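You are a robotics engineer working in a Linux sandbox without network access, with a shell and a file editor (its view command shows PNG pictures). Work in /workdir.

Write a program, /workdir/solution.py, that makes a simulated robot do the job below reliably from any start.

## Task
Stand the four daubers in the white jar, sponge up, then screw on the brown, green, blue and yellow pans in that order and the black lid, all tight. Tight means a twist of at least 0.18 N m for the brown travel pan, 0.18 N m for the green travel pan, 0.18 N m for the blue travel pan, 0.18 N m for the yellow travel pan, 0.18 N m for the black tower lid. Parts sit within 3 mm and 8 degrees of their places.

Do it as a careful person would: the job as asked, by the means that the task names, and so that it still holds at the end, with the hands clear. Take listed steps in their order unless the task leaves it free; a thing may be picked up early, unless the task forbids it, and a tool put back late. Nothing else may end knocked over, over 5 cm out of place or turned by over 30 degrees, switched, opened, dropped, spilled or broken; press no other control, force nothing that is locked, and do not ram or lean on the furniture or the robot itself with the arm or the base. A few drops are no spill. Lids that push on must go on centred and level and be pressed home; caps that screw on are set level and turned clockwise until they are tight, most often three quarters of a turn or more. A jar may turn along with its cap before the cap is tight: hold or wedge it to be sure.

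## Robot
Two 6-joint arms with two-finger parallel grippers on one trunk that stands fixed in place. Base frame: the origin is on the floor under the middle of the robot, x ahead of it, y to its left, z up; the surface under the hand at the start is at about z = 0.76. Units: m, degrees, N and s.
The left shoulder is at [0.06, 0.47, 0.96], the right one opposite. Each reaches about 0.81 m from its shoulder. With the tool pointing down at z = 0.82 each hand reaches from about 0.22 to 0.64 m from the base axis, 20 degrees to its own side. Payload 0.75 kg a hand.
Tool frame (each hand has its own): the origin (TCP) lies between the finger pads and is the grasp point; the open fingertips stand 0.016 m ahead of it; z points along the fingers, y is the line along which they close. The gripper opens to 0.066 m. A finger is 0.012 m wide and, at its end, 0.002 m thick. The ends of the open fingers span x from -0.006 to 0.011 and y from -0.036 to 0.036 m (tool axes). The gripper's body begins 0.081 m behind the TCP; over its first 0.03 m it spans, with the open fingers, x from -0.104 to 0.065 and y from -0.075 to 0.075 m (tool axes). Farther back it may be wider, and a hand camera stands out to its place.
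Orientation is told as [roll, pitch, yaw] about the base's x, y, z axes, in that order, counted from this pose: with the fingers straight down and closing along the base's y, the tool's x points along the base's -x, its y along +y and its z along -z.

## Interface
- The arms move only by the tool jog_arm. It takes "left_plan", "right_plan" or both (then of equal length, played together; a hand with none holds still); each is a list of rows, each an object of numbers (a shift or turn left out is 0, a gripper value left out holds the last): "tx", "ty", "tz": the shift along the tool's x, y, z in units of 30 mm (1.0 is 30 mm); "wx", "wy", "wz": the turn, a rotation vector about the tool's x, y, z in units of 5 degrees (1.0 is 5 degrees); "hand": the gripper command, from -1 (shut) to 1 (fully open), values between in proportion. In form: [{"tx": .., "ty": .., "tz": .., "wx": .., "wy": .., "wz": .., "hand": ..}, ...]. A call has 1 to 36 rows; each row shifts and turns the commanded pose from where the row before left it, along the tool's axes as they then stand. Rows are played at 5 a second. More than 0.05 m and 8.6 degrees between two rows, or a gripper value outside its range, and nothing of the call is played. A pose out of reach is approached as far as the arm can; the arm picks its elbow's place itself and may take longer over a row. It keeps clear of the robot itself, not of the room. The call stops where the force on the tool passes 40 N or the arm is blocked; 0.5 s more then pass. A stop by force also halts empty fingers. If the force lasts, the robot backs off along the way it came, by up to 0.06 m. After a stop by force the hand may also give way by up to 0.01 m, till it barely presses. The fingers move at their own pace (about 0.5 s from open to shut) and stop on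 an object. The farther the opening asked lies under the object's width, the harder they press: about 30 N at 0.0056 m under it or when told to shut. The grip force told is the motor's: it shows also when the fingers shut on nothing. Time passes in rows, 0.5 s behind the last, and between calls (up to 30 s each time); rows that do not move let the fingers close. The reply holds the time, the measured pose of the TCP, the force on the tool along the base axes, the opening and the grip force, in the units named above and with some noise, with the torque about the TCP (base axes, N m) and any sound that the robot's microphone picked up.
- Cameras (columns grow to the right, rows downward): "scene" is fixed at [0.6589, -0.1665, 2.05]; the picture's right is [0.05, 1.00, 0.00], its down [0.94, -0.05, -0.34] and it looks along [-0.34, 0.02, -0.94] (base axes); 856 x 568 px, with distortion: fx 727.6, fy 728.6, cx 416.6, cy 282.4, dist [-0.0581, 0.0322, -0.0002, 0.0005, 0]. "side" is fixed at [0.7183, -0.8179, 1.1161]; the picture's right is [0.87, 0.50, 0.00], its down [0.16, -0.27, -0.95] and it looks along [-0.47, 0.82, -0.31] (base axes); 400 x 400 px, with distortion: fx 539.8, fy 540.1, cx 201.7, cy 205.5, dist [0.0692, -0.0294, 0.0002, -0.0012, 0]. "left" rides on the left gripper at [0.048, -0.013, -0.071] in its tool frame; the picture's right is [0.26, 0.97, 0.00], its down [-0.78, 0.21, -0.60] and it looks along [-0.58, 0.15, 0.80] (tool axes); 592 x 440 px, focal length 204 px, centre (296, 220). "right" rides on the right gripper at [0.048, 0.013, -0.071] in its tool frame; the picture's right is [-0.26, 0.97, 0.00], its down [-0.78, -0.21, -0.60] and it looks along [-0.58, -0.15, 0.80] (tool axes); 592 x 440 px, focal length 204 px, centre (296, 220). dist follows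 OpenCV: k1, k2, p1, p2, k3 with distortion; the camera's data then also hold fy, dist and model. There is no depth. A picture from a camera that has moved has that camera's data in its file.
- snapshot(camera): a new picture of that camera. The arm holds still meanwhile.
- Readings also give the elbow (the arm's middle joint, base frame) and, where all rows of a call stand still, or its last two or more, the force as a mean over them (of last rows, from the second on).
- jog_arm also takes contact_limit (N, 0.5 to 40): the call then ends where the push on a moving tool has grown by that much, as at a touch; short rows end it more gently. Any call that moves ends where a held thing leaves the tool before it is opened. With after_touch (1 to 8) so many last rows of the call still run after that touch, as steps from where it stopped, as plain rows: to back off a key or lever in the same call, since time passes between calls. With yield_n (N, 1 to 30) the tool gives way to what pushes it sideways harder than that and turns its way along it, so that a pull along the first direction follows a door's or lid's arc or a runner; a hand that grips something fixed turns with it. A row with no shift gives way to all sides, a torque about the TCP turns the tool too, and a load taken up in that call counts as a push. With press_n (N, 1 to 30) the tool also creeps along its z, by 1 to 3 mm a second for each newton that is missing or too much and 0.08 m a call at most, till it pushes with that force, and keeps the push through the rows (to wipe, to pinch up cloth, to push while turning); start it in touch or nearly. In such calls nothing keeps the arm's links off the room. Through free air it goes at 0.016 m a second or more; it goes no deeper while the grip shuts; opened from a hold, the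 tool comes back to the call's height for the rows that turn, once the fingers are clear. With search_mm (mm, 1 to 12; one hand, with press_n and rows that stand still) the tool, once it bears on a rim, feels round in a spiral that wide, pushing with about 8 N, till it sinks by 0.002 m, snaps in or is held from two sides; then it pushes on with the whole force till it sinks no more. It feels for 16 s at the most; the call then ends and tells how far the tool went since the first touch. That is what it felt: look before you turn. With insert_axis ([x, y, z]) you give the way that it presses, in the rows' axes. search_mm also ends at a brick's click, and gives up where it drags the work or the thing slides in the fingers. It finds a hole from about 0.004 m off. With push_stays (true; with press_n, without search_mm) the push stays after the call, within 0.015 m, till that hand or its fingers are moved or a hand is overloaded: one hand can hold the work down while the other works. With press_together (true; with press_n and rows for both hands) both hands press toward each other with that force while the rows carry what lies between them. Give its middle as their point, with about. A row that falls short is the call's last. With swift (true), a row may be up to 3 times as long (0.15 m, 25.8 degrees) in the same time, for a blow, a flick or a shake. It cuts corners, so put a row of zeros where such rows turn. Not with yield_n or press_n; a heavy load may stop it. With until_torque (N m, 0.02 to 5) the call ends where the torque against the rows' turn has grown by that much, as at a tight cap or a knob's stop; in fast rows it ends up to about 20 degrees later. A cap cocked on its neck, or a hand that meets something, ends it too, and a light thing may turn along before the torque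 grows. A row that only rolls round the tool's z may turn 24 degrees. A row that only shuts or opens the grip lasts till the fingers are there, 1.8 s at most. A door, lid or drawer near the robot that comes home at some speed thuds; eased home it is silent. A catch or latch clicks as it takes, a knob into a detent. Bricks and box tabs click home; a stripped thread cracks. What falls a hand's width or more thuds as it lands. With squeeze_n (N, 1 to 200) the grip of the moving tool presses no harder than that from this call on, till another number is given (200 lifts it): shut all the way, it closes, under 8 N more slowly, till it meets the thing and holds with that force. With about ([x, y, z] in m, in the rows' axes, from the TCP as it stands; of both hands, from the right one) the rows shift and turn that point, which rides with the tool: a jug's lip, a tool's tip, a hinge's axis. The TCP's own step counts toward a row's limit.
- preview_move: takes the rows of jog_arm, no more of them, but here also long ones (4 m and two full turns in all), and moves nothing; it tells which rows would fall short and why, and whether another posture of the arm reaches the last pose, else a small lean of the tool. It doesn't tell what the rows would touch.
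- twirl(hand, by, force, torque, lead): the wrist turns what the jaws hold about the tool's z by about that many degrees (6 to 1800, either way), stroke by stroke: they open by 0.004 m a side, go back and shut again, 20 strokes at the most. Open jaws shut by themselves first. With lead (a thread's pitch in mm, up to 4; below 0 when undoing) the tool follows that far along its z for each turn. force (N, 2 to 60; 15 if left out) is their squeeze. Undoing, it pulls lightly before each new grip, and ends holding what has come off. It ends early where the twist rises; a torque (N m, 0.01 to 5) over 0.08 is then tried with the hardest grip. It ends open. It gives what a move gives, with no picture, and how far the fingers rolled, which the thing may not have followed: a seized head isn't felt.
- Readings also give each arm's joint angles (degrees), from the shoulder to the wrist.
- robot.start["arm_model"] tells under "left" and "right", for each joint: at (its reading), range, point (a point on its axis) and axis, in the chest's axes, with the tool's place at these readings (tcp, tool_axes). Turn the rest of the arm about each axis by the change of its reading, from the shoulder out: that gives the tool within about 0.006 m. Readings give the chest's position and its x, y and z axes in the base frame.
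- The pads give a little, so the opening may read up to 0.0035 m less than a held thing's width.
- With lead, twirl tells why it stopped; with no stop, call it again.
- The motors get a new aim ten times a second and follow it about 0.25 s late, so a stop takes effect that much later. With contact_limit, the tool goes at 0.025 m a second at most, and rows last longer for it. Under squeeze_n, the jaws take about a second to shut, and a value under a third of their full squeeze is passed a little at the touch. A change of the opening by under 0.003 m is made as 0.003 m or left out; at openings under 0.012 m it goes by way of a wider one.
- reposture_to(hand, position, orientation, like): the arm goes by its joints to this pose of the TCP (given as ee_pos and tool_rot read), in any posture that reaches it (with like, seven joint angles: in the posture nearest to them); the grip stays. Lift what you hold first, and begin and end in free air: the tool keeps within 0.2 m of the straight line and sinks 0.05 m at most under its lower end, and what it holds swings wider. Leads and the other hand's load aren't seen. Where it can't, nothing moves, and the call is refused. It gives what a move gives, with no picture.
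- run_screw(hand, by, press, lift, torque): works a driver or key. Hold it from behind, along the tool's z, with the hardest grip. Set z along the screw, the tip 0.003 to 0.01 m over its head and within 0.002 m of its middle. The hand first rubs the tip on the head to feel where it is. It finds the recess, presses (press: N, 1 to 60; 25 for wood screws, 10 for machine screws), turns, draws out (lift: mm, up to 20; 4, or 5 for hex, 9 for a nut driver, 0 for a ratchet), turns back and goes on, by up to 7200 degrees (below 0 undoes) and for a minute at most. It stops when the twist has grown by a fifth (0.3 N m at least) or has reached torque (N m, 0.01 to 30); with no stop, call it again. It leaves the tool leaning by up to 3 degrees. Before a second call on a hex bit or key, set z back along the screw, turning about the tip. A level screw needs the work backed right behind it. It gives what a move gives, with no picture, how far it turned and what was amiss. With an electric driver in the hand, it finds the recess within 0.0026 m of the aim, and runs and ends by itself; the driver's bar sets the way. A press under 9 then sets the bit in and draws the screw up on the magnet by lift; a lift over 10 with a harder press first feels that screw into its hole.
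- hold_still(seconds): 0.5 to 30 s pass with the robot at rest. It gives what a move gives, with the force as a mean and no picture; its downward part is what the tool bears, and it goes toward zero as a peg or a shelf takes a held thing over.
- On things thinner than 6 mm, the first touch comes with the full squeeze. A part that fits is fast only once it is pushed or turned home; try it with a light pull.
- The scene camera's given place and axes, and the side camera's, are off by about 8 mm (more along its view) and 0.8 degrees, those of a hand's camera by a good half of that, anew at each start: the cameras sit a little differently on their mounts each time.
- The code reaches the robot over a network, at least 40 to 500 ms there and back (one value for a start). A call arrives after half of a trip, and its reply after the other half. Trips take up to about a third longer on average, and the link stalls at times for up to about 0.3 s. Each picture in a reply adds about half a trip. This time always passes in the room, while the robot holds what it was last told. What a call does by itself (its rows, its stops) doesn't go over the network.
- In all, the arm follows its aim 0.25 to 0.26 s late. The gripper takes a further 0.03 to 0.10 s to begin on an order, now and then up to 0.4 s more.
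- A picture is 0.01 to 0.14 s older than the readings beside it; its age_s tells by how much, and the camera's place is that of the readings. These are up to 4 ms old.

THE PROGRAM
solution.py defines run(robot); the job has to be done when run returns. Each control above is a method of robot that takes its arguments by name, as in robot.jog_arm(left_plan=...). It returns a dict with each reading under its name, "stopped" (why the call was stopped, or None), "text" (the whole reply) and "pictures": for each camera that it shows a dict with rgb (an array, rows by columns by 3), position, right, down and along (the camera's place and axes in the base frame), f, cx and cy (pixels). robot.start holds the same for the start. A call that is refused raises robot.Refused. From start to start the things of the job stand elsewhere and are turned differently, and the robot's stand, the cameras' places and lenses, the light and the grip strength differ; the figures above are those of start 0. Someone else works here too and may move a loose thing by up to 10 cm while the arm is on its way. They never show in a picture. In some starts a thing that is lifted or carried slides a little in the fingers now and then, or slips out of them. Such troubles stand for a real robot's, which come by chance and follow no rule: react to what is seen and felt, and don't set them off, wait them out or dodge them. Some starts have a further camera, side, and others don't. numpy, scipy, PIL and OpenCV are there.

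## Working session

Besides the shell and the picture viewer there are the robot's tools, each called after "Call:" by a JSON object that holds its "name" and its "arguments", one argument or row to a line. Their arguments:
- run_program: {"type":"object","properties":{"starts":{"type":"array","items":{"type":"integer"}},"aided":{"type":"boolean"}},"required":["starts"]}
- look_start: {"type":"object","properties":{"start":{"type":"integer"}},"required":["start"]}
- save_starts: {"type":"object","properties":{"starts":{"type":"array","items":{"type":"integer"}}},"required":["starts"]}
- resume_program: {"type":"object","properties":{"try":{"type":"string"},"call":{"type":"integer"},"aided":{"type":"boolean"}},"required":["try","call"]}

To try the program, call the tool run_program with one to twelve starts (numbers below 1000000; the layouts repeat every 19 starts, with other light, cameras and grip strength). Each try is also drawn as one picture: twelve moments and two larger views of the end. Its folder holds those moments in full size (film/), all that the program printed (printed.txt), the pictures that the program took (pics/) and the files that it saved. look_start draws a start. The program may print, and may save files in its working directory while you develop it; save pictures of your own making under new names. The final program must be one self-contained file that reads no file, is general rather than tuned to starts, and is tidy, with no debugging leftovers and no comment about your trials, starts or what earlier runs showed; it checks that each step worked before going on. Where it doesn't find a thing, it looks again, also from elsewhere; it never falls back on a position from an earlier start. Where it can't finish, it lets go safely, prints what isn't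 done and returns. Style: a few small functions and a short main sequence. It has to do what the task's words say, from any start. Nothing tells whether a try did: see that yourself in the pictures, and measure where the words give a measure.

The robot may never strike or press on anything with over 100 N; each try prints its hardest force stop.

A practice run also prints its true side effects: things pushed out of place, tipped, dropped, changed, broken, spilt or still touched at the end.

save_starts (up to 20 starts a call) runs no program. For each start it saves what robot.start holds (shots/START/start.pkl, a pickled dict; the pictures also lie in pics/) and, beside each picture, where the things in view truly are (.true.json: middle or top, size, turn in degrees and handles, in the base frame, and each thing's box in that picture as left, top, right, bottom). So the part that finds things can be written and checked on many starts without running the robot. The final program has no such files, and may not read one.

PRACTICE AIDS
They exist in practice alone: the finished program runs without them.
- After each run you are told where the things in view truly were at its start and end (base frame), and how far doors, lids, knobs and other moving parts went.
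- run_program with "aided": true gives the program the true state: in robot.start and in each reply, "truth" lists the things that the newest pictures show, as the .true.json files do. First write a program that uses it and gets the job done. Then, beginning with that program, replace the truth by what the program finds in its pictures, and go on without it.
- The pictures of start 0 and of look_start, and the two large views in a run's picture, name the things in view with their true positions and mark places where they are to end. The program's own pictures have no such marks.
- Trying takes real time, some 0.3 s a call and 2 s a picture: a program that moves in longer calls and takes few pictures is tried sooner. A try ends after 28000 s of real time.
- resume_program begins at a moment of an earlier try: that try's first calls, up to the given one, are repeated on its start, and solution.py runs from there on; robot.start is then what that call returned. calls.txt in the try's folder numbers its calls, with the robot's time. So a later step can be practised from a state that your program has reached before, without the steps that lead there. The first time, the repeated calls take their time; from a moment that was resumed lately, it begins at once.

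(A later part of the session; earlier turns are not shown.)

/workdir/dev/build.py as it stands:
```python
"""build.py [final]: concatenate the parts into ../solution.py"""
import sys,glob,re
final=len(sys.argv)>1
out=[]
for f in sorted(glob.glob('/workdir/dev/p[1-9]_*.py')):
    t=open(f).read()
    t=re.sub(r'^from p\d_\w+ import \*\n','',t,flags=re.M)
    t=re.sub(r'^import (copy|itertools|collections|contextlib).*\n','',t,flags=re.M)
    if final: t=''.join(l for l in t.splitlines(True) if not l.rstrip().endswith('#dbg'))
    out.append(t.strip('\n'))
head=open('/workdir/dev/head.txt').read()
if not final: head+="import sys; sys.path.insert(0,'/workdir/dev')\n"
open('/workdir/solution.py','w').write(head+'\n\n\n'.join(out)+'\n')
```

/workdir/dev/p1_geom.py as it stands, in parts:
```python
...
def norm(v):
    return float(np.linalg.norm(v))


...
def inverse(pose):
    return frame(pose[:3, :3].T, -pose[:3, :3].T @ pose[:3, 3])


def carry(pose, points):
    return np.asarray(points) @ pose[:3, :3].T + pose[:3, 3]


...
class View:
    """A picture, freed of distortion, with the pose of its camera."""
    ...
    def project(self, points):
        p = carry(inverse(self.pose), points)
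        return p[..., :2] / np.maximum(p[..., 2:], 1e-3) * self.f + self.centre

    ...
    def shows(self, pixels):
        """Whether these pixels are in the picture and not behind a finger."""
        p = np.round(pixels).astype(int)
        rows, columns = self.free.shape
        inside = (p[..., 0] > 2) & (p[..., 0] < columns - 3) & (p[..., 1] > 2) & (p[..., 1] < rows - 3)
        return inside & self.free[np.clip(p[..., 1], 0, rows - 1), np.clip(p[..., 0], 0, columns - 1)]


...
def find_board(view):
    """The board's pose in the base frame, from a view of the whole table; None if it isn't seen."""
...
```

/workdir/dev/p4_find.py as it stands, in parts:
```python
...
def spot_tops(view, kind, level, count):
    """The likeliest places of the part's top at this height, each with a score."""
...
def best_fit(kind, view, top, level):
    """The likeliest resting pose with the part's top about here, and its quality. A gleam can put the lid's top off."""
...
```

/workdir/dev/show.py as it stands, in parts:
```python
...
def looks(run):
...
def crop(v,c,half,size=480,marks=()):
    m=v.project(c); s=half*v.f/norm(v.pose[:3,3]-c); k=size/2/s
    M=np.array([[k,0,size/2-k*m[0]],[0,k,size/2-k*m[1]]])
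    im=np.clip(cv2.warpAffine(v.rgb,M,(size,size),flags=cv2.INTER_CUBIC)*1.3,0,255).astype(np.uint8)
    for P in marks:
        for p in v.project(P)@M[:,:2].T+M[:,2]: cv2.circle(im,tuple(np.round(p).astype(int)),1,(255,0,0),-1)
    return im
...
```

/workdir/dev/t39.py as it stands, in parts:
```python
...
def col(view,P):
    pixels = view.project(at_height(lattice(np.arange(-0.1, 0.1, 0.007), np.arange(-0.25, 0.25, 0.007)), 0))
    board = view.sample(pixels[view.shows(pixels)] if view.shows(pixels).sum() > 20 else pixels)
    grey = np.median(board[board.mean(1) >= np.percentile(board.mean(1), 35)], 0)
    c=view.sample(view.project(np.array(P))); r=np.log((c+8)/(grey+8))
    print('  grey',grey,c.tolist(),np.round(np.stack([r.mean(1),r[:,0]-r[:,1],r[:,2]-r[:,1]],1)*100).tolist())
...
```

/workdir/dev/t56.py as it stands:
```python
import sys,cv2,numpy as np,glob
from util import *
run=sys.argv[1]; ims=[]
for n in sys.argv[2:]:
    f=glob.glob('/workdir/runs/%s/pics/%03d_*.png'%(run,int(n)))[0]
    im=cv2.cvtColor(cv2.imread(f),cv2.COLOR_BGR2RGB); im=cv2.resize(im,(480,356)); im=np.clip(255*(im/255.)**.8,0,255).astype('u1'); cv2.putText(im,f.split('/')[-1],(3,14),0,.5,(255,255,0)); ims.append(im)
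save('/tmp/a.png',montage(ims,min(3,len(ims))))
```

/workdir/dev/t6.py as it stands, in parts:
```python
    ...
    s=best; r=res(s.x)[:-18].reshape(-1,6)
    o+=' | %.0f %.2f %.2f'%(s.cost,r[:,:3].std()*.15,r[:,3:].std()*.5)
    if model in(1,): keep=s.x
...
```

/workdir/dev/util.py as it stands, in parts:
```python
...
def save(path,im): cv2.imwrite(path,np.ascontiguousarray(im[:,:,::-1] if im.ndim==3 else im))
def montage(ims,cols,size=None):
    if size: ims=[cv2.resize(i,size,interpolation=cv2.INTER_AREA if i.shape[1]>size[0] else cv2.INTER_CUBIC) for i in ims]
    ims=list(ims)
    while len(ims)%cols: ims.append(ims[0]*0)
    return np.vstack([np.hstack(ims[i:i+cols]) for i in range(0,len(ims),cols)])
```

View /workdir/runs/050_start215/pics/030_scene.png

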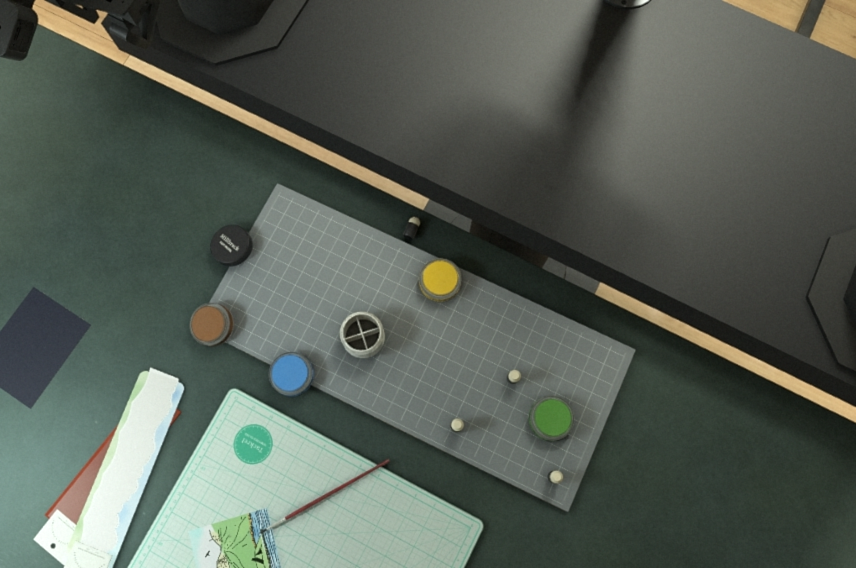

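```bash
cd /workdir/dev; cat ../runs/050_start215/pics/030_scene.json; ls ../runs/050_start215/pics/*scene.png; cat util.py; cat > t60.py <<'E'
from show import *; import json,glob
from t39 import dbg as dbgf, col
def load(f):
    d=json.load(open(f[:-4]+'.json')); d['rgb']=cv2.cvtColor(cv2.imread(f),cv2.COLOR_BGR2RGB); return View(d)
if __name__=='__main__':
    pose=None; ims=[]
    for f in sorted(glob.glob('../runs/050_start215/pics/*scene.png'))[1:6]:
        v=load(f)
        if pose is None: B=find_board(v); pose=v.pose
        v.pose=pose; print(f); dbgf('dauber',v)
        c=carry(inverse(B),[.222,-.106,.767]); print(c)
        ims.append(crop(v,c,.04,400))
    col(v,[c+[d,0,.005] for d in np.arange(-.016,.017,.004)])
    save('/tmp/a.png',montage(ims,3))
E
python t60.py
```

```text
{"position": [0.5002, 0.0502, 1.695], "right": [-0.4747, 0.8802, 0.0], "down": [0.8468, 0.4567, -0.2726], "along": [-0.2399, -0.1294, -0.9621], "f": 727.6, "cx": 416.6, "cy": 282.4, "fy": 728.6, "dist": [-0.0581, 0.0322, -0.0002, 0.0005, 0], "model": "radial", "age_s": 0.109}../runs/050_start215/pics/000_scene.png
../runs/050_start215/pics/004_scene.png
../runs/050_start215/pics/030_scene.png
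../runs/050_start215/pics/145_scene.png
../runs/050_start215/pics/246_scene.png
../runs/050_start215/pics/340_scene.png
../runs/050_start215/pics/373_scene.png
../runs/050_start215/pics/406_scene.png
../runs/050_start215/pics/440_scene.png
../runs/050_start215/pics/473_scene.png
../runs/050_start215/pics/506_scene.png
../runs/050_start215/pics/539_scene.png
../runs/050_start215/pics/572_scene.png
../runs/050_start215/pics/605_scene.png
../runs/050_start215/pics/632_scene.png
../runs/050_start215/pics/665_scene.png
../runs/050_start215/pics/697_scene.png
../runs/050_start215/pics/729_scene.png
../runs/050_start215/pics/761_scene.png
../runs/050_start215/pics/762_scene.png
../runs/050_start215/pics/794_scene.png
import json,cv2,numpy as np
def loadpic(path):
    path=path.replace('.png','')
    d=json.load(open(path+'.json'))
    for k in ['position','right','down','along','dist']:
        if k in d: d[k]=np.array(d[k],float)
    d['rgb']=cv2.imread(path+'.png')[:,:,::-1].copy()
    return d
def save(path,im): cv2.imwrite(path,np.ascontiguousarray(im[:,:,::-1] if im.ndim==3 else im))
def montage(ims,cols,size=None):
    if size: ims=[cv2.resize(i,size,interpolation=cv2.INTER_AREA if i.shape[1]>size[0] else cv2.INTER_CUBIC) for i in ims]
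    ims=list(ims)
    while len(ims)%cols: ims.append(ims[0]*0)
    return np.vstack([np.hstack(ims[i:i+cols]) for i in range(0,len(ims),cols)])
../runs/050_start215/pics/004_scene.png
   dauber 0.94 [76.5 94.  28. ] [('[76.1 95.  -0. ] tilt [ 0. -0.]', '0.92')] False
   dauber 0.91 [ 81. 226.  28.] [('[ 80.2 226.8  -0. ] tilt [-0.  0.]', '0.87')] False
   dauber 0.90 [ -7.5 131.5  28. ] [('[ -7.7 132.9  -0. ] tilt [-0.  0.]', '0.85')] False
   dauber 0.38 [-133.5  -66.5   28. ] [('[-134.8  -65.4   -6. ] tilt [ 0. -0.]', '0.48'), ('[-117.6  -65.8    1.3] tilt [-57.   -5.9]', '0.65'), ('[-117.5  -67.6    1.3] tilt [-57.3  -0.6]', '0.61'), ('[-118.1  -62.4    1.3] tilt [-55.3 -14.9]', '0.63')] False
   dauber 0.25 [ 24.  -33.5  28. ] [('[ 23.4 -34.4  -0. ] tilt [-0. -0.]', '0.15')] False
   dauber 0.16 [  4.5 -50.   28. ] [('[  2.3 -51.3  -0. ] tilt [-0.  0.]', '0.27')] False
[-0.1 -0.1  0. ]
../runs/050_start215/pics/030_scene.png
   dauber 0.94 [76.5 94.  28. ] [('[76.1 95.1 -0. ] tilt [ 0. -0.]', '0.97')] False
   dauber 0.93 [ 81. 226.  28.] [('[ 80.2 226.8  -0. ] tilt [-0.  0.]', '0.87')] False
   dauber 0.90 [ -7.5 131.5  28. ] [('[ -7.7 132.9  -0. ] tilt [-0.  0.]', '0.79')] False
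   dauber 0.38 [-133.5  -66.5   28. ] [('[-134.7  -65.4   -6. ] tilt [-0. -0.]', '0.49'), ('[-117.6  -65.8    1.3] tilt [-57.  -6.]', '0.65'), ('[-117.5  -67.7    1.3] tilt [-57.3  -0.3]', '0.60'), ('[-118.3  -62.     1.3] tilt [-55. -16.]', '0.60')] False
   dauber 0.22 [ 24.  -33.5  28. ] [('[ 23.6 -34.9  -0. ] tilt [ 0. -0.]', '0.19')] False
   dauber 0.15 [  4.5 -50.   28. ] [('[  2.3 -51.9  -0. ] tilt [-0.  0.]', '0.24')] False
[-0.1 -0.1  0. ]
../runs/050_start215/pics/145_scene.png
   dauber 0.91 [ 81.  224.5  28. ] [('[ 80.2 226.8  -0. ] tilt [-0.  0.]', '0.87')] False
   dauber 0.90 [ -7.5 131.5  28. ] [('[ -7.7 132.9  -0. ] tilt [-0.  0.]', '0.81')] False
   dauber 0.82 [ 27. -44.  28.] [('[ 26.7 -46.7   0. ] tilt [-0. -0.]', '0.46')] False
   dauber 0.38 [-133.5  -66.5   28. ] [('[-135.   -65.3   -6. ] tilt [ 0. -0.]', '0.51'), ('[-117.6  -66.1    1.3] tilt [-57.   -5.4]', '0.60'), ('[-117.5  -67.8    1.3] tilt [-57.3  -0.1]', '0.61'), ('[-118.4  -61.9    1.3] tilt [-55. -16.]', '0.56')] False
   dauber 0.18 [  7.5 -42.5  28. ] [('[  9.4 -42.5  -0. ] tilt [-0. -0.]', '0.20')] False
[-0.1 -0.1  0. ]
../runs/050_start215/pics/246_scene.png
   dauber 0.92 [ 81. 226.  28.] [('[ 80.2 226.8  -0. ] tilt [-0.  0.]', '0.87')] False
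   dauber 0.87 [ 40.5 -57.5  28. ] [('[ 38.9 -58.4  -0. ] tilt [ 0. -0.]', '0.34')] False
   dauber 0.83 [ 27. -44.  28.] [('[ 26.1 -46.4  -0. ] tilt [-0. -0.]', '0.46')] False
   dauber 0.38 [-133.5  -66.5   28. ] [('[-134.8  -65.3   -6. ] tilt [ 0. -0.]', '0.46'), ('[-117.6  -65.9    1.3] tilt [-57.   -5.7]', '0.64'), ('[-117.5  -67.7    1.3] tilt [-57.3  -0.2]', '0.61'), ('[-118.1  -62.3    1.3] tilt [-55.2 -15.3]', '0.61')] False
   dauber 0.18 [  4.5 -50.   28. ] [('[  3.  -51.9  -0. ] tilt [-0. -0.]', '0.29')] False
[-0.1 -0.1  0. ]
../runs/050_start215/pics/340_scene.png
   dauber 0.85 [ 40.5 -57.5  28. ] [('[ 38.4 -58.9  -0. ] tilt [-0. -0.]', '0.36')] False
   dauber 0.84 [ 15.  -57.5  28. ] [('[ 14.3 -56.1  -0. ] tilt [ 0. -0.]', '0.54')] False
   dauber 0.78 [ 27. -44.  28.] [('[ 26.9 -46.   -0. ] tilt [-0.  0.]', '0.44')] False
   dauber 0.37 [-133.5  -66.5   28. ] [('[-135.   -65.4   -6. ] tilt [ 0. -0.]', '0.48'), ('[-117.6  -66.     1.3] tilt [-57.   -5.5]', '0.60'), ('[-117.5  -67.6    1.3] tilt [-57.3  -0.5]', '0.59'), ('[-118.4  -61.6    1.3] tilt [-54.8 -16.8]', '0.55')] False
[-0.1 -0.1  0. ]
  grey [121.5 130.6 123.1] [[22.46875, 20.939453125, 16.6875], [29.2900390625, 30.01171875, 26.099609375], [32.5, 31.5, 27.625], [38.5986328125, 38.3798828125, 34.2236328125], [26.12109375, 28.646484375, 25.208984375], [10.791015625, 14.478515625, 12.7705078125], [14.03125, 17.46875, 14.40625], [122.634765625, 128.640625, 123.447265625], [117.0, 125.9375, 119.9375]] [[-156.0, 12.0, -10.0], [-130.0, 5.0, -5.0], [-124.0, 9.0, -5.0], [-108.0, 7.0, -4.0], [-135.0, -0.0, -4.0], [-186.0, -11.0, -2.0], [-174.0, -8.0, -7.0], [-0.0, 2.0, 2.0], [-3.0, -0.0, 1.0]]
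```

View /tmp/a.png

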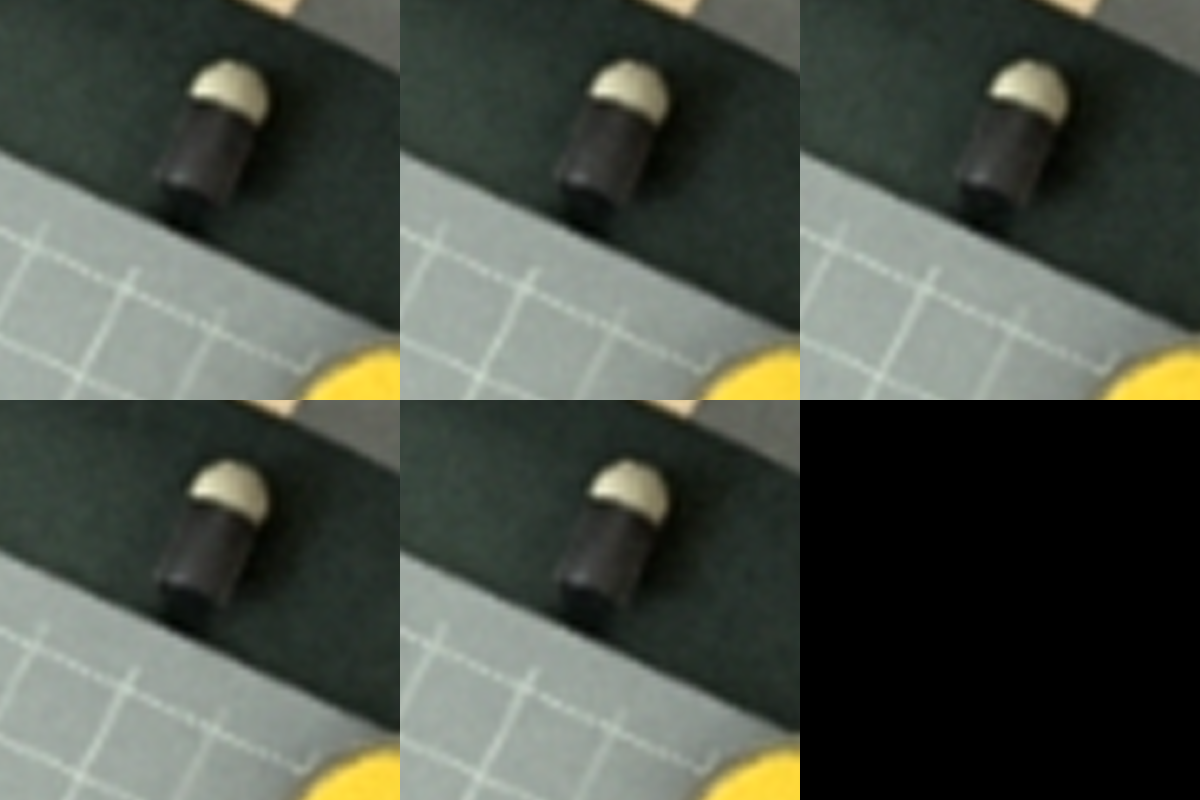

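```bash
cd /workdir/dev; ls ../runs/050_start215/pics/ | grep png | sed -n '36,75p' | tr '\n' ' '; ls ../runs | grep -E "start(6|25|44)$"; grep -n "snapshot" ../runs/050_start215/calls.txt | sed -n '60,130p' | cut -c1-60 | tr '\n' ';'
```

```text
173_left.png 178_left.png 192_left.png 208_right.png 224_right.png 228_right.png 236_right.png 242_right.png 246_scene.png 249_right.png 252_right.png 255_right.png 258_right.png 263_left.png 266_left.png 269_left.png 272_left.png 278_left.png 291_left.png 308_right.png 319_right.png 322_right.png 330_right.png 336_right.png 340_scene.png 343_right.png 346_right.png 349_right.png 352_right.png 356_left.png 360_left.png 363_left.png 366_left.png 370_right.png 373_scene.png 376_right.png 379_right.png 382_right.png 385_right.png 389_left.png 018_start6
029_start6
032_start6
034_start6
037_start25
038_start25
311:311 528.4 s snapshot;315:315 536.6 s snapshot;318:318 540.2 s snapshot;321:321 544.0 s snapshot;324:324 547.7 s snapshot;328:328 557.1 s snapshot;331:331 563.2 s snapshot;334:334 567.9 s snapshot;337:337 571.8 s snapshot;340:340 575.6 s snapshot;343:343 579.3 s snapshot;347:347 587.4 s snapshot;350:350 591.1 s snapshot;353:353 595.0 s snapshot;356:356 598.7 s snapshot;360:360 608.1 s snapshot;363:363 614.2 s snapshot;366:366 618.1 s snapshot;369:369 622.1 s snapshot;372:372 626.2 s snapshot;375:375 629.9 s snapshot;379:379 638.1 s snapshot;382:382 641.7 s snapshot;385:385 645.5 s snapshot;388:388 649.2 s snapshot;393:393 660.6 s snapshot;396:396 666.7 s snapshot;399:399 671.5 s snapshot;402:402 675.1 s snapshot;405:405 679.0 s snapshot;408:408 682.7 s snapshot;412:412 690.8 s snapshot;415:415 694.5 s snapshot;418:418 698.2 s snapshot;421:421 702.0 s snapshot;425:425 711.4 s snapshot;428:428 717.5 s snapshot;431:431 722.4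 s snapshot;434:434 726.0 s snapshot;437:437 729.9 s snapshot;440:440 733.7 s snapshot;444:444 741.8 s snapshot;447:447 745.6 s snapshot;450:450 749.4 s snapshot;453:453 753.1 s snapshot;457:457 762.5 s snapshot;460:460 768.7 s snapshot;463:463 772.6 s snapshot;466:466 776.5 s snapshot;469:469 780.6 s snapshot;472:472 784.4 s snapshot;476:476 792.7 s snapshot;479:479 796.3 s snapshot;482:482 800.1 s snapshot;485:485 803.8 s snapshot;489:489 813.4 s snapshot;492:492 819.4 s snapshot;495:495 824.1 s snapshot;498:498 827.7 s snapshot;501:501 831.6 s snapshot;504:504 835.3 s snapshot;508:508 843.4 s snapshot;511:511 847.0 s snapshot;514:514 850.8 s snapshot;517:517 854.5 s snapshot;521:521 863.9 s snapshot;524:524 870.0 s snapshot;527:527 874.7 s snapshot;530:530 878.3 s snapshot;533:533 882.2 s snapshot;536:536 885.9 s snapshot;
```

```bash
cd /workdir/dev; python t56.py 050_start215 343 346 349 352 366 370; grep -E "move dauber|survey|seen dauber" ../runs/038_start25/dbg.txt | head -30; grep -E "move dauber|survey" ../runs/034_start6/dbg.txt | head; cat t2.py | head -40; cat tr.py
```

```text
survey jar[ 27 -59] bro[ 100 -241] gre[ 17 196] blu[ 109 -118] yel[-82  -3] lid[  -5 -270]t10 dau[76 95] dau[ -8 133] dau[ 80 228] dau[-117  -69]t90
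move dauber right Grip(along=0.012, opening=0.026, lean=90) 0 to [-60.  -90.    7.2]
   seen dauber [-117.3  -68.     1.3] tilt [-57.3  -1. ] moved [-0.2  1.2  0. ]
move dauber right Grip(along=0.012, opening=0.026, lean=-45) 160 to [-60. -90.   0.]
   seen dauber [-60.9 -90.1   7.2] tilt [-40.3 -40.7] moved [-0.9 -0.1 -0. ]
   seen dauber [-59.6 -89.5  -0. ] tilt [0. 0.] moved [ 0.4  0.5 -0. ]
survey jar[ 27 -58] bro[ 100 -241] gre[ 17 196] blu[ 109 -118] yel[-82  -3] lid[  -5 -270]t10 dau[76 95] dau[ 80 228] dau[ -8 133]
move dauber left Grip(along=0.0185, opening=0.026, lean=12) 300 to [-15.  15.   0.]
   seen dauber [76.1 94.8 -0. ] tilt [0. 0.] moved [ 0.1 -0.1 -0. ]
   seen dauber [-14.6  14.3   0. ] tilt [0. 0.] moved [ 0.4 -0.7  0. ]
survey jar[ 27 -58] bro[ 100 -241] gre[ 17 196] blu[ 109 -118] yel[-82  -3] lid[  -5 -270]t10 dau[ -8 133] dau[ 80 228]
move dauber left Grip(along=0.0185, opening=0.026, lean=0) 310 to [-45.  45.   0.]
   seen dauber [ -7.7 132.8   0. ] tilt [ 0. -0.] moved [0.3 0.1 0. ]
   seen dauber [-44.8  44.2   0. ] tilt [0. 0.] moved [ 0.2 -0.8  0. ]
survey jar[ 26 -58] bro[ 100 -241] gre[ 17 196] blu[ 109 -118] yel[-82  -3] lid[  -5 -270]t10 dau[ 80 228]
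move dauber left Grip(along=0.0185, opening=0.026, lean=0) 300 to [-45.  45.   0.]
   seen dauber [ 80.  227.2   0. ] tilt [ 0.1 -0. ] moved [-0.1 -0.7  0. ]
   seen dauber [-44.8  43.3   0. ] tilt [0. 0.] moved [ 0.2 -1.7  0. ]
survey jar[ 26 -59] bro[ 100 -241] gre[ 17 196] blu[ 109 -118] yel[-82  -3] lid[  -6 -270]t10
survey jar[ 26 -59] bro[14 45] gre[ 17 196] blu[ 109 -118] yel[-82  -3] lid[  -6 -270]t10
survey bro[ 26 -57] gre[ 17 196] blu[ 109 -118] yel[-82  -3] lid[  -6 -270]t10
survey gre[ 25 -56] blu[ 109 -118] yel[-82  -3] lid[  -5 -270]t10
survey blu[ 26 -54] yel[-82  -3] lid[  -5 -270]t10
survey yel[ 26 -53] lid[  -5 -270]t10
survey lid[ 27 -52]
survey jar[ 27 -59] bro[ 100 -241] gre[ 17 196] blu[ 109 -118] yel[-82  -3] lid[  -6 -269]t10 dau[ 80 226] dau[ -8 132] dau[76 94] dau[-117  -67]t90
move dauber right Grip(along=0.012, opening=0.026, lean=90) 0 to [ -45.  -105.     7.2]
move dauber right Grip(along=0.012, opening=0.026, lean=-45) 200 to [ -30. -120.    0.]
survey jar[ 27 -58] bro[ 100 -241] gre[ 17 196] blu[ 109 -118] yel[-82  -3] lid[  -6 -269]t10 dau[ 80 226] dau[ -8 132] dau[76 95]
move dauber left Grip(along=0.0185, opening=0.026, lean=12) 300 to [-15.  15.   0.]
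survey jar[ 28 -58] bro[ 100 -241] gre[ 17 196] blu[ 109 -118] yel[-82  -3] lid[  -6 -269]t10 dau[ 80 226] dau[ -8 132]
move dauber left Grip(along=0.0185, opening=0.026, lean=0) 300 to [-30.  45.   0.]
survey jar[ 28 -58] bro[ 100 -241] gre[ 17 196] blu[ 109 -118] yel[-82  -3] lid[  -6 -269]t10 dau[ 80 226]
move dauber left Grip(along=0.0185, opening=0.026, lean=0) 300 to [-30.  45.   0.]
survey jar[ 28 -58] bro[ 100 -241] gre[ 17 196] blu[ 109 -118] yel[-82  -3] lid[  -6 -269]t10
from util import *; from tr import *; from p1_geom import *
import time
def boardpose(s):
    b=[t for t in truth(s) if t['name']=='grey project board'][0]
    return frame(yaw(b['yaw']+90),b['centre'][:2]+[.766])
if __name__=='__main__':
  ims=[]
  for s in range(19):
    B=boardpose(s); d=start(s)
    for c in ['left','right']:
        v=View(d['pictures'][c]); v.pose=p0=inverse(B)@v.told
        t=time.time(); g=fit_grid(v)
        if g is None: print(s,c,'fail'); continue
        print(s,c,np.round(v.stats,2),'rot',np.round(np.degrees(turn_of(v.pose[:3,:3]@p0[:3,:3].T)),1),'pos',np.round(1000*(v.pose-p0)[:3,3],1),round(time.time()-t,2))
  B=boardpose(1)
  for n in ['007','009','011','052','055','057']:
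        v=View(loadpic(f'/workdir/runs/004_start1/pics/{n}_right')); v.pose=p0=inverse(B)@v.told
        g=fit_grid(v)
        print(n,np.round(v.stats,2),'rot',np.round(np.degrees(turn_of(v.pose[:3,:3]@p0[:3,:3].T)),1),'pos',np.round(1000*(v.pose-p0)[:3,3],1))
        im=v.rgb.astype('u1').copy()
        for p,f in zip(*g): im[int(round(p[1])),int(round(p[0]))]=(255,0,0) if f else (0,255,0)
        ims.append(im)
  save('/tmp/a.png',montage(ims,3))
import json,glob,pickle,numpy as np
def truth(s):
    seen={}
    for c in ['scene','left','right','side']:
        try: d=json.load(open(f'/workdir/shots/{s}/pics/000_{c}.true.json'))
        except: continue
        for t in d['things']:
            t=dict(t); t.pop('box',None)
            seen[json.dumps(t)]=t
    return list(seen.values())
def start(s): return pickle.load(open(f'/workdir/shots/{s}/start.pkl','rb'))
```

View /tmp/a.png

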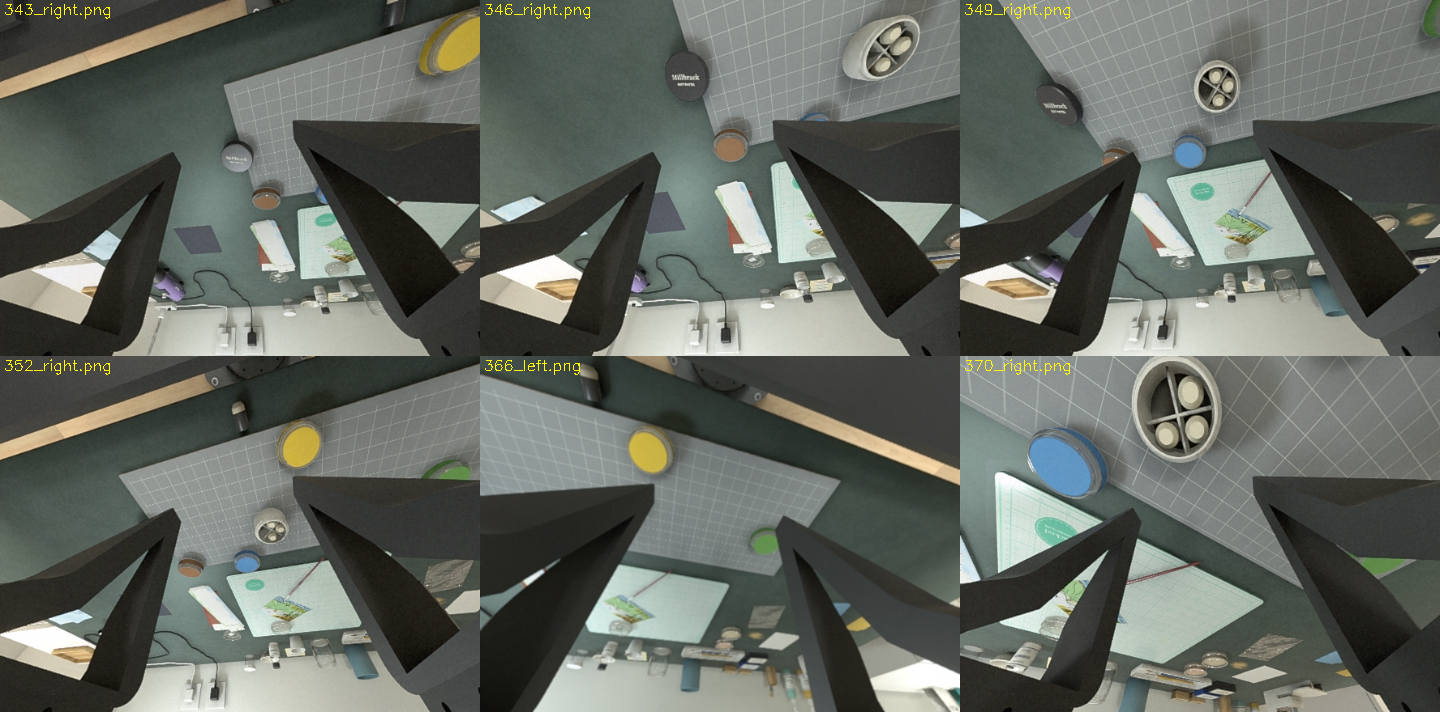

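```bash
cd /workdir/dev; cp ../solution.py bak_solution_050.py; mkdir -p bak50; cp p?_*.py bak50/; python build.py; ls -la ../solution.py
```

```text
-rw-r--r-- 1 agent agent 78322 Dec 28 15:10 ../solution.py
```

Call:
{"name": "run_program", "arguments": {
  "starts": [215],
  "aided": true
}}

```text
start 215: the program ran to its end; ended at 766 s after 460 calls; force stops 0; side effects: none; picture: runs/051_start215/film.png
truly, at the start (base frame, m): white dauber jar middle [0.381, -0.093, 0.783], turned -44.0 degrees; dauber middle [0.222, -0.106, 0.767], turned 95.0 degrees; dauber middle [0.341, 0.098, 0.78], turned -112.0 degrees; dauber middle [0.426, 0.194, 0.78], turned -17.0 degrees; dauber middle [0.426, 0.062, 0.78], turned 127.0 degrees; brown travel pan middle [0.457, -0.272, 0.775], turned -97.0 degrees; green travel pan middle [0.364, 0.162, 0.775], turned 65.0 degrees; blue travel pan middle [0.464, -0.15, 0.775], turned 81.0 degrees; yellow travel pan middle [0.27, -0.04, 0.775], turned 58.0 degrees; black tower lid middle [0.354, -0.305, 0.771], turned 77.0 degrees; grey project board middle [0.352, -0.035, 0.763], turned -89.0 degrees; fine red paintbrush middle [0.574, -0.041, 0.768], turned -33.0 degrees; landscape card middle [0.698, -0.088, 0.767], turned -136.0 degrees; glass craft mat middle [0.69, -0.033, 0.762], turned -90.0 degrees; red rubber stamp strip middle [0.677, -0.294, 0.762], turned -99.0 degrees; cloud stencil pack middle [0.672, -0.274, 0.764], turned -81.0 degrees
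truly, at the end (base frame, m): white dauber jar middle [0.38, -0.093, 0.783], turned -44.0 degrees; dauber middle [0.222, -0.106, 0.767], turned 95.0 degrees; dauber middle [0.395, -0.094, 0.784], turned 57.0 degrees; dauber middle [0.365, -0.091, 0.784], turned -175.0 degrees; dauber middle [0.381, -0.08, 0.784], turned 66.0 degrees; brown travel pan middle [0.457, -0.272, 0.775], turned -97.0 degrees; green travel pan middle [0.364, 0.162, 0.775], turned 65.0 degrees; blue travel pan middle [0.464, -0.15, 0.775], turned 81.0 degrees; yellow travel pan middle [0.27, -0.04, 0.775], turned 58.0 degrees; black tower lid middle [0.354, -0.305, 0.771], turned 77.0 degrees; blue card offcut middle [0.565, 0.47, 0.76], turned 14.0 degrees; navy card middle [0.59, -0.47, 0.76], turned -4.0 degrees
Trouble: the dauber is not where it was
Trouble: no loose dauber was found
Trouble: no loose dauber was found
Trouble: no loose dauber was found
Trouble: no loose dauber was found
Not done: 1 daubers are not in the jar; not on and tight: brown, green, blue, yellow, lid.
```

```bash
cd /workdir/dev; cat ../runs/051_start215/dbg.txt | cut -c1-220 | tail -40; cat > t61.py <<'E'
from show import *; from t39 import dbg as dbgf, col
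V=looks('051_start215'); ims=[]; c=np.array([-.14,-.068,.005])
for n,v in V.items():
    if hasattr(v,'tool') and v.shows(v.project(c[None])).all() and (n<25 or n>60 and n<75):
        print(n,v.cam,v.pose[:3,3]*1e3)
        for score, top in spot_tops(v,'dauber',.028,8):
            p,q=best_fit('dauber',v,top,0.)
            if p is not None and norm((p[:3,3]-c)[:2])<.04: print('    %.2f %.2f'%(score,q),sh(p))
        col(v,[c+[d,0,0.003] for d in (-.003,0,.003)])
        im=crop(v,c+[.01,0,0],.03,300); cv2.putText(im,str(n),(3,14),0,.5,(255,255,0)); ims.append(im)
save('/tmp/a.png',montage(ims[:12],4))
E
python t61.py
```

```text
   seen dauber [ 80.  227.3   0. ] tilt [ 0.1 -0.1] moved [-0.2  0.5  0. ]
   grip 0.0136 13.3 [ 0.5 -1.3  0.9]
   look 60 [ 0.6 -1.4 -0.6]
   load 60 [ 4.8 -0.1 30.9] tilt [-0.   0.3] was [ 3.5 -0.1 31.4] tilt [-0.2  0.3] q 1.00
   down 0.5
   still dauber q 0.91 colour 0.92 [0.1 0.4 0. ]
   seen dauber [-14.9  45.4   0. ] tilt [0.1 0. ] moved [0.1 0.4 0. ]
   grip 0.0136 13.0 [-1.6  0.2 -1.3]
   load 62 [ 1.8 -0.1 29. ] tilt [0.6 0.1] was [ 1.3 -0.  29.2] tilt [0.2 0.1] q 0.93
   seen jar [ 27.1 -58.9   0. ] tilt [-0.  -0.1] moved [-0.1 -0.5  0. ]
   slots 40.0 0.29 [95, 21, 19, 97]
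   load 63 [ 1.7 -0.1 28.7] tilt [0.8 0.1] was [ 1.8 -0.1 29. ] tilt [0.6 0.1] q 0.93
   in [-1.2 -0.  22.8]
   load 64 [ 1.8  0.2 28.4] tilt [1.1 0.2] was [ 1.7 -0.1 28.7] tilt [0.8 0.1] q 1.00
   seen jar [ 27.  -58.9   0. ] tilt [ 0.  -0.2] moved [-0. -0. -0.]
   slots 40.0 0.28 [96, 96, 16, 98]
   crept [ 1.   0.9 -0.1]
   crept [-0.3 -1.4  0.3]
   crept [-0.2  0.5  0.5]
survey jar[ 27 -58] bro[ 101 -240] gre[ 17 196] blu[ 110 -117] yel[-82  -3] lid[  -5 -270]t8
== step 3 0 call 359 pic 74
   seen jar [ 27.1 -59.    0. ] tilt [-0.  -0.1] moved [-0.1 -0.5  0.1]
   slots 41.0 0.27 [95, 95, 17, 96]
TROUBLE no loose dauber was found at call 362 pic 75
survey jar[ 27 -58] bro[ 101 -240] gre[ 17 196] blu[ 106 -118]t12 yel[-82  -3] lid[  -5 -269]t10
== step 3 0 call 391 pic 84
   seen jar [ 27.1 -59.    0. ] tilt [-0.1 -0.1] moved [-0.1 -0.6  0.1]
   slots 41.0 0.26 [96, 97, 16, 97]
TROUBLE no loose dauber was found at call 394 pic 85
   crept [ 0.7 -0.9 -0.1]
survey jar[ 27 -59] bro[ 102 -242] yel[-82  -3] lid[  -5 -270]t8 blu[ 109 -118] gre[ 17 196]
== step 3 0 call 423 pic 94
   seen jar [ 27.1 -59.    0. ] tilt [-0. -0.] moved [0.  0.1 0.1]
   slots 40.0 0.28 [91, 96, 17, 98]
TROUBLE no loose dauber was found at call 426 pic 95
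survey jar[ 27 -58] bro[ 101 -240] gre[ 17 196] blu[ 106 -118]t12 yel[-82  -3] lid[  -5 -269]t10
== step 3 0 call 455 pic 104
   seen jar [ 27.1 -58.9   0. ] tilt [-0.  -0.1] moved [-0.1 -0.5  0.1]
   slots 40.0 0.28 [96, 95, 17, 96]
TROUBLE no loose dauber was found at call 458 pic 105
12 right [-143.   -64.7  249.3]
    0.29 0.64 [-138.8  -67.8   -6. ] tilt [0. 0.]
  grey [119.9 125.7 121.3] [[79.23046875, 73.439453125, 55.82421875], [123.76171875, 118.32421875, 96.2890625], [136.5947265625, 131.9296875, 111.6572265625]] [[-53.0, 11.0, -21.0], [-8.0, 9.0, -16.0], [3.0, 8.0, -12.0]]
16 left [-141.1   69.8  236.3]
    0.30 0.70 [-117.4  -66.7    1.3] tilt [-57.2  -3.8]
  grey [112.6 121.1 116.8] [[89.359375, 86.34375, 68.109375], [129.25, 127.3125, 104.751953125], [131.484375, 130.142578125, 110.294921875]] [[-34.0, 10.0, -18.0], [2.0, 8.0, -15.0], [5.0, 8.0, -12.0]]
18 left [-40.6  52.9 110.2]
  grey [122.8 132.9 127.3] [[53.6875, 55.59375, 45.3125], [119.34375, 118.0, 98.28125], [102.216796875, 101.6025390625, 85.9462890625]] [[-83.0, 4.0, -14.0], [-13.0, 9.0, -13.0], [-26.0, 8.0, -11.0]]
67 right [-139.7 -225.6  244.1]
    0.33 0.65 [-117.3  -67.7    1.2] tilt [-57.2  -2.5]
  grey [126.3 132.2 128.2] [[120.625, 115.375, 90.375], [133.95703125, 128.48828125, 104.091796875], [143.05078125, 138.671875, 117.9296875]] [[-17.0, 9.0, -20.0], [-6.0, 8.0, -17.0], [3.0, 7.0, -12.0]]
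70 right [-140.4  -64.7  247.1]
    0.26 0.67 [-138.7  -67.8   -6. ] tilt [0. 0.]
  grey [122.3 128.2 123.7] [[86.25, 78.34765625, 60.03515625], [126.912109375, 122.017578125, 100.455078125], [130.078125, 124.87890625, 105.75390625]] [[-48.0, 13.0, -20.0], [-7.0, 8.0, -15.0], [-4.0, 8.0, -12.0]]
74 left [-142.2   72.3  238.1]
    0.29 0.66 [-117.4  -66.8    1.3] tilt [-57.2  -3.2]
  grey [115.6 124.7 119.9] [[90.681640625, 86.70703125, 68.087890625], [128.4375, 127.75, 106.34375], [132.6875, 131.78125, 111.75]] [[-36.0, 11.0, -18.0], [0.0, 8.0, -14.0], [4.0, 8.0, -12.0]]
```

View /tmp/a.png

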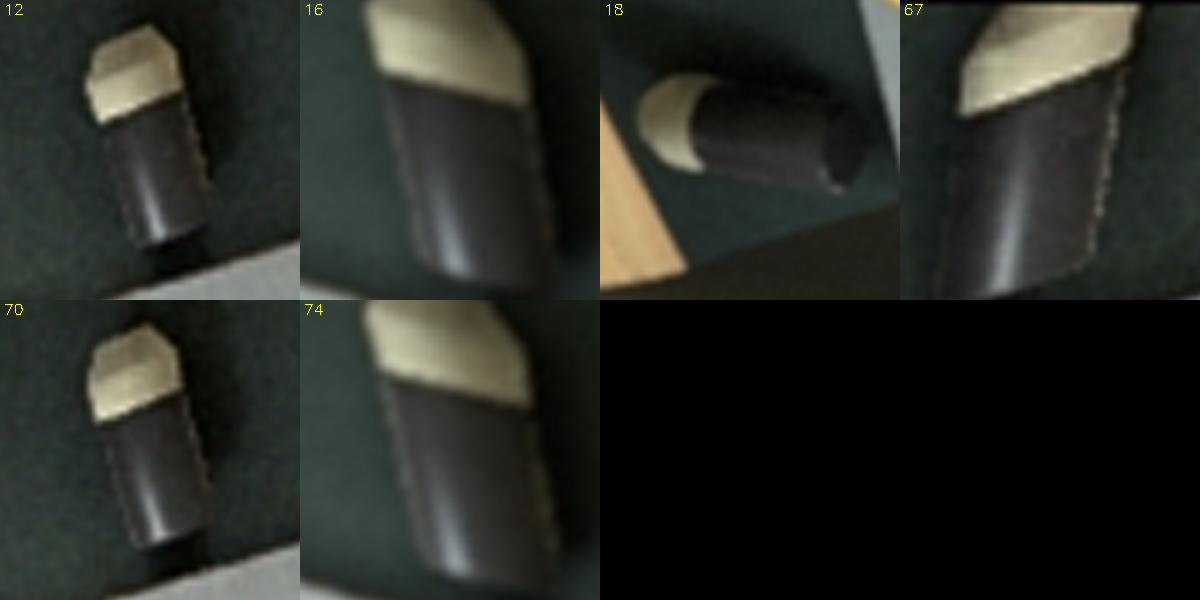

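```bash
cd /workdir/dev; head -20 ../runs/051_start215/dbg.txt | cut -c1-250; ls ../runs/*/log.pkl | wc -l; cat t36.py | head -20; grep -l "t90" ../runs/*/dbg.txt | tr '\n' ' '
```

```text
calibrated left 3 3 [-5.8  2.2 11.6] [ 0.2  0.  -0.2 -4.3 -1.8  1.1  0.  -0.1  0.4] [-28.5 -11.2  -1.6]
   crept [ 0.  -0.6  0.1]
calibrated right 3 3 [-7.2  2.4  3.8] [ 0.1 -0.1 -0.  -0.8  0.4 -2.5  0.1 -0.   0.3] [-12.   -2.    0.6]
   look 13 [1.8 0.6 0.5]
   crept [ 0.2 -0.2  1.5]
survey jar[ 27 -59] bro[ 101 -240] gre[ 17 196] blu[ 110 -117] yel[-82  -3] lid[  -5 -270]t8 dau[76 95] dau[ 80 227] dau[ -8 133]
== step 0 0 call 50 pic 16
move dauber left Grip(along=0.0185, opening=0.026, lean=12) 300 to [-30.  -0.   0.]
   still dauber q 0.90 colour 0.98 [-0.  -0.4  0. ]
   seen dauber [76.1 94.8  0. ] tilt [ 0.1 -0. ] moved [-0.  -0.4  0. ]
   move 1.2 [ 0.2 -1.6  2. ] [0.5 0.8 2. ] [0.9 0.7 1.9] [ 0.5 -2.   0.7] [0.  0.2 0.8] 0.3
   grip 0.0136 12.5 [-0.1  0.5 -0.1]
   load 18 [ 7.2 -0.1 29.7] tilt [-11.3  -0.3] was [ 6.7  0.1 30.1] tilt [-11.4  -0.2] q 1.00
   down 0.4
   still dauber q 0.93 colour 0.93 [ 0.9 -1.7  0. ]
   seen dauber [-29.1  -1.7   0. ] tilt [ 0.1 -0. ] moved [ 0.9 -1.7  0. ]
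   grip 0.0136 12.9 [-0.2 -0.6 -0.4]
   load 20 [ 3.1 -0.3 29.8] tilt [0.3 0. ] was [ 2.8 -0.  30.1] tilt [0.  0.1] q 1.00
   seen jar [ 27.1 -59.1   0. ] tilt [ 0.  -0.2] moved [-0.1 -0.5  0. ]
   slots 43.0 0.46 [24, 20, 17, 20]
94
"""offline plan check on true layouts"""
from p7_job import *; import pickle,json,time,t2,sys
from tr import *
class R: pass
def kindof(n): return next((k for k in ('jar','lid','dauber','brown','green','blue','yellow') if k in n and ('travel' in n or 'dauber' in n or 'tower' in n)),None)
def mkjob(s):
    r=R(); r.start=pickle.load(open(f'/workdir/shots/{s}/start.pkl','rb')); job=Job(r); B=t2.boardpose(s)
    job.left.base=job.right.base=inverse(B); parts=[]
    for t in truth(s):
        k=kindof(t['name'])
        if not k: continue
        c=carry(inverse(B),t['centre'])
        R_=lying(180 if t['centre'][0]<.35 else 0) if t['tilt']>45 else np.eye(3)
        parts.append(Part(k,frame(R_,c-R_[:,2]*height(k)/2),0.))
    job.tower=next(p for p in parts if p.kind=='jar'); job.loose=[p for p in parts if p is not job.tower]; return job
import p6_handle,p7_job
def fake_take(job,arm,part,grip,az): job.replace(part,None); arm.load=part; arm.g=grip; return part
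def fake_put(job,arm,goal,like):
    if job.tower is None: job.tower=goal
    else: job.loose.append(goal)
../runs/032_start14/dbg.txt ../runs/032_start3/dbg.txt ../runs/032_start6/dbg.txt ../runs/034_start3/dbg.txt ../runs/034_start6/dbg.txt ../runs/035_start14/dbg.txt ../runs/037_start25/dbg.txt ../runs/038_start25/dbg.txt ../runs/038_start41/dbg.txt ../runs/042_start52/dbg.txt ../runs/045_start204/dbg.txt ../runs/049_start204/dbg.txt 
```

Call:
{"name": "save_starts", "arguments": {
  "starts": [1010,1029,1048,1067,1086,1013,1032,1051,1070,1089,1108,1127,1146,1165,1184,1021,1040,1059,1078,1097]
}}

```text
shots/1010: start.pkl, pics/000_scene.true.json, pics/000_right.true.json, pics/000_left.true.json, pics/000_side.true.json
shots/1029: start.pkl, pics/000_scene.true.json, pics/000_right.true.json, pics/000_left.true.json, pics/000_side.true.json
shots/1048: start.pkl, pics/000_scene.true.json, pics/000_right.true.json, pics/000_left.true.json, pics/000_side.true.json
shots/1067: start.pkl, pics/000_scene.true.json, pics/000_right.true.json, pics/000_left.true.json, pics/000_side.true.json
shots/1086: start.pkl, pics/000_scene.true.json, pics/000_right.true.json, pics/000_left.true.json, pics/000_side.true.json
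shots/1013: start.pkl, pics/000_scene.true.json, pics/000_right.true.json, pics/000_left.true.json, pics/000_side.true.json
shots/1032: start.pkl, pics/000_scene.true.json, pics/000_right.true.json, pics/000_left.true.json, pics/000_side.true.json
shots/1051: start.pkl, pics/000_scene.true.json, pics/000_right.true.json, pics/000_left.true.json, pics/000_side.true.json
shots/1070: start.pkl, pics/000_scene.true.json, pics/000_right.true.json, pics/000_left.true.json, pics/000_side.true.json
shots/1089: start.pkl, pics/000_scene.true.json, pics/000_right.true.json, pics/000_left.true.json, pics/000_side.true.json
shots/1108: start.pkl, pics/000_scene.true.json, pics/000_right.true.json, pics/000_left.true.json, pics/000_side.true.json
shots/1127: start.pkl, pics/000_scene.true.json, pics/000_right.true.json, pics/000_left.true.json, pics/000_side.true.json
shots/1146: start.pkl, pics/000_scene.true.json, pics/000_right.true.json, pics/000_left.true.json, pics/000_side.true.json
shots/1165: start.pkl, pics/000_scene.true.json, pics/000_right.true.json, pics/000_left.true.json, pics/000_side.true.json
shots/1184: start.pkl, pics/000_scene.true.json, pics/000_right.true.json, pics/000_left.true.json, pics/000_side.true.json
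shots/1021: start.pkl, pics/000_scene.true.json, pics/000_right.true.json, pics/000_left.true.json, pics/000_side.true.json
shots/1040: start.pkl, pics/000_scene.true.json, pics/000_right.true.json, pics/000_left.true.json, pics/000_side.true.json
shots/1059: start.pkl, pics/000_scene.true.json, pics/000_right.true.json, pics/000_left.true.json, pics/000_side.true.json
shots/1078: start.pkl, pics/000_scene.true.json, pics/000_right.true.json, pics/000_left.true.json, pics/000_side.true.json
shots/1097: start.pkl, pics/000_scene.true.json, pics/000_right.true.json, pics/000_left.true.json, pics/000_side.true.json
```

Call:
{"name": "save_starts", "arguments": {
  "starts": [2000,2001,2002,2003,2004,2005,2006,2007,2008,2009,2010,2011,2012,2013,2014,2015,2016,2017,2018,2019]
}}

```text
shots/2000: start.pkl, pics/000_scene.true.json, pics/000_right.true.json, pics/000_left.true.json, pics/000_side.true.json
shots/2001: start.pkl, pics/000_scene.true.json, pics/000_right.true.json, pics/000_left.true.json, pics/000_side.true.json
shots/2002: start.pkl, pics/000_scene.true.json, pics/000_right.true.json, pics/000_left.true.json, pics/000_side.true.json
shots/2003: start.pkl, pics/000_scene.true.json, pics/000_right.true.json, pics/000_left.true.json, pics/000_side.true.json
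shots/2004: start.pkl, pics/000_scene.true.json, pics/000_right.true.json, pics/000_left.true.json, pics/000_side.true.json
shots/2005: start.pkl, pics/000_scene.true.json, pics/000_right.true.json, pics/000_left.true.json, pics/000_side.true.json
shots/2006: start.pkl, pics/000_scene.true.json, pics/000_right.true.json, pics/000_left.true.json, pics/000_side.true.json
shots/2007: start.pkl, pics/000_scene.true.json, pics/000_right.true.json, pics/000_left.true.json, pics/000_side.true.json
shots/2008: start.pkl, pics/000_scene.true.json, pics/000_right.true.json, pics/000_left.true.json, pics/000_side.true.json
shots/2009: start.pkl, pics/000_scene.true.json, pics/000_right.true.json, pics/000_left.true.json, pics/000_side.true.json
shots/2010: start.pkl, pics/000_scene.true.json, pics/000_right.true.json, pics/000_left.true.json, pics/000_side.true.json
shots/2011: start.pkl, pics/000_scene.true.json, pics/000_right.true.json, pics/000_left.true.json, pics/000_side.true.json
shots/2012: start.pkl, pics/000_scene.true.json, pics/000_right.true.json, pics/000_left.true.json, pics/000_side.true.json
shots/2013: start.pkl, pics/000_scene.true.json, pics/000_right.true.json, pics/000_left.true.json, pics/000_side.true.json
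shots/2014: start.pkl, pics/000_scene.true.json, pics/000_right.true.json, pics/000_left.true.json, pics/000_side.true.json
shots/2015: start.pkl, pics/000_scene.true.json, pics/000_right.true.json, pics/000_left.true.json, pics/000_side.true.json
shots/2016: start.pkl, pics/000_scene.true.json, pics/000_right.true.json, pics/000_left.true.json, pics/000_side.true.json
shots/2017: start.pkl, pics/000_scene.true.json, pics/000_right.true.json, pics/000_left.true.json, pics/000_side.true.json
shots/2018: start.pkl, pics/000_scene.true.json, pics/000_right.true.json, pics/000_left.true.json, pics/000_side.true.json
shots/2019: start.pkl, pics/000_scene.true.json, pics/000_right.true.json, pics/000_left.true.json, pics/000_side.true.json
```

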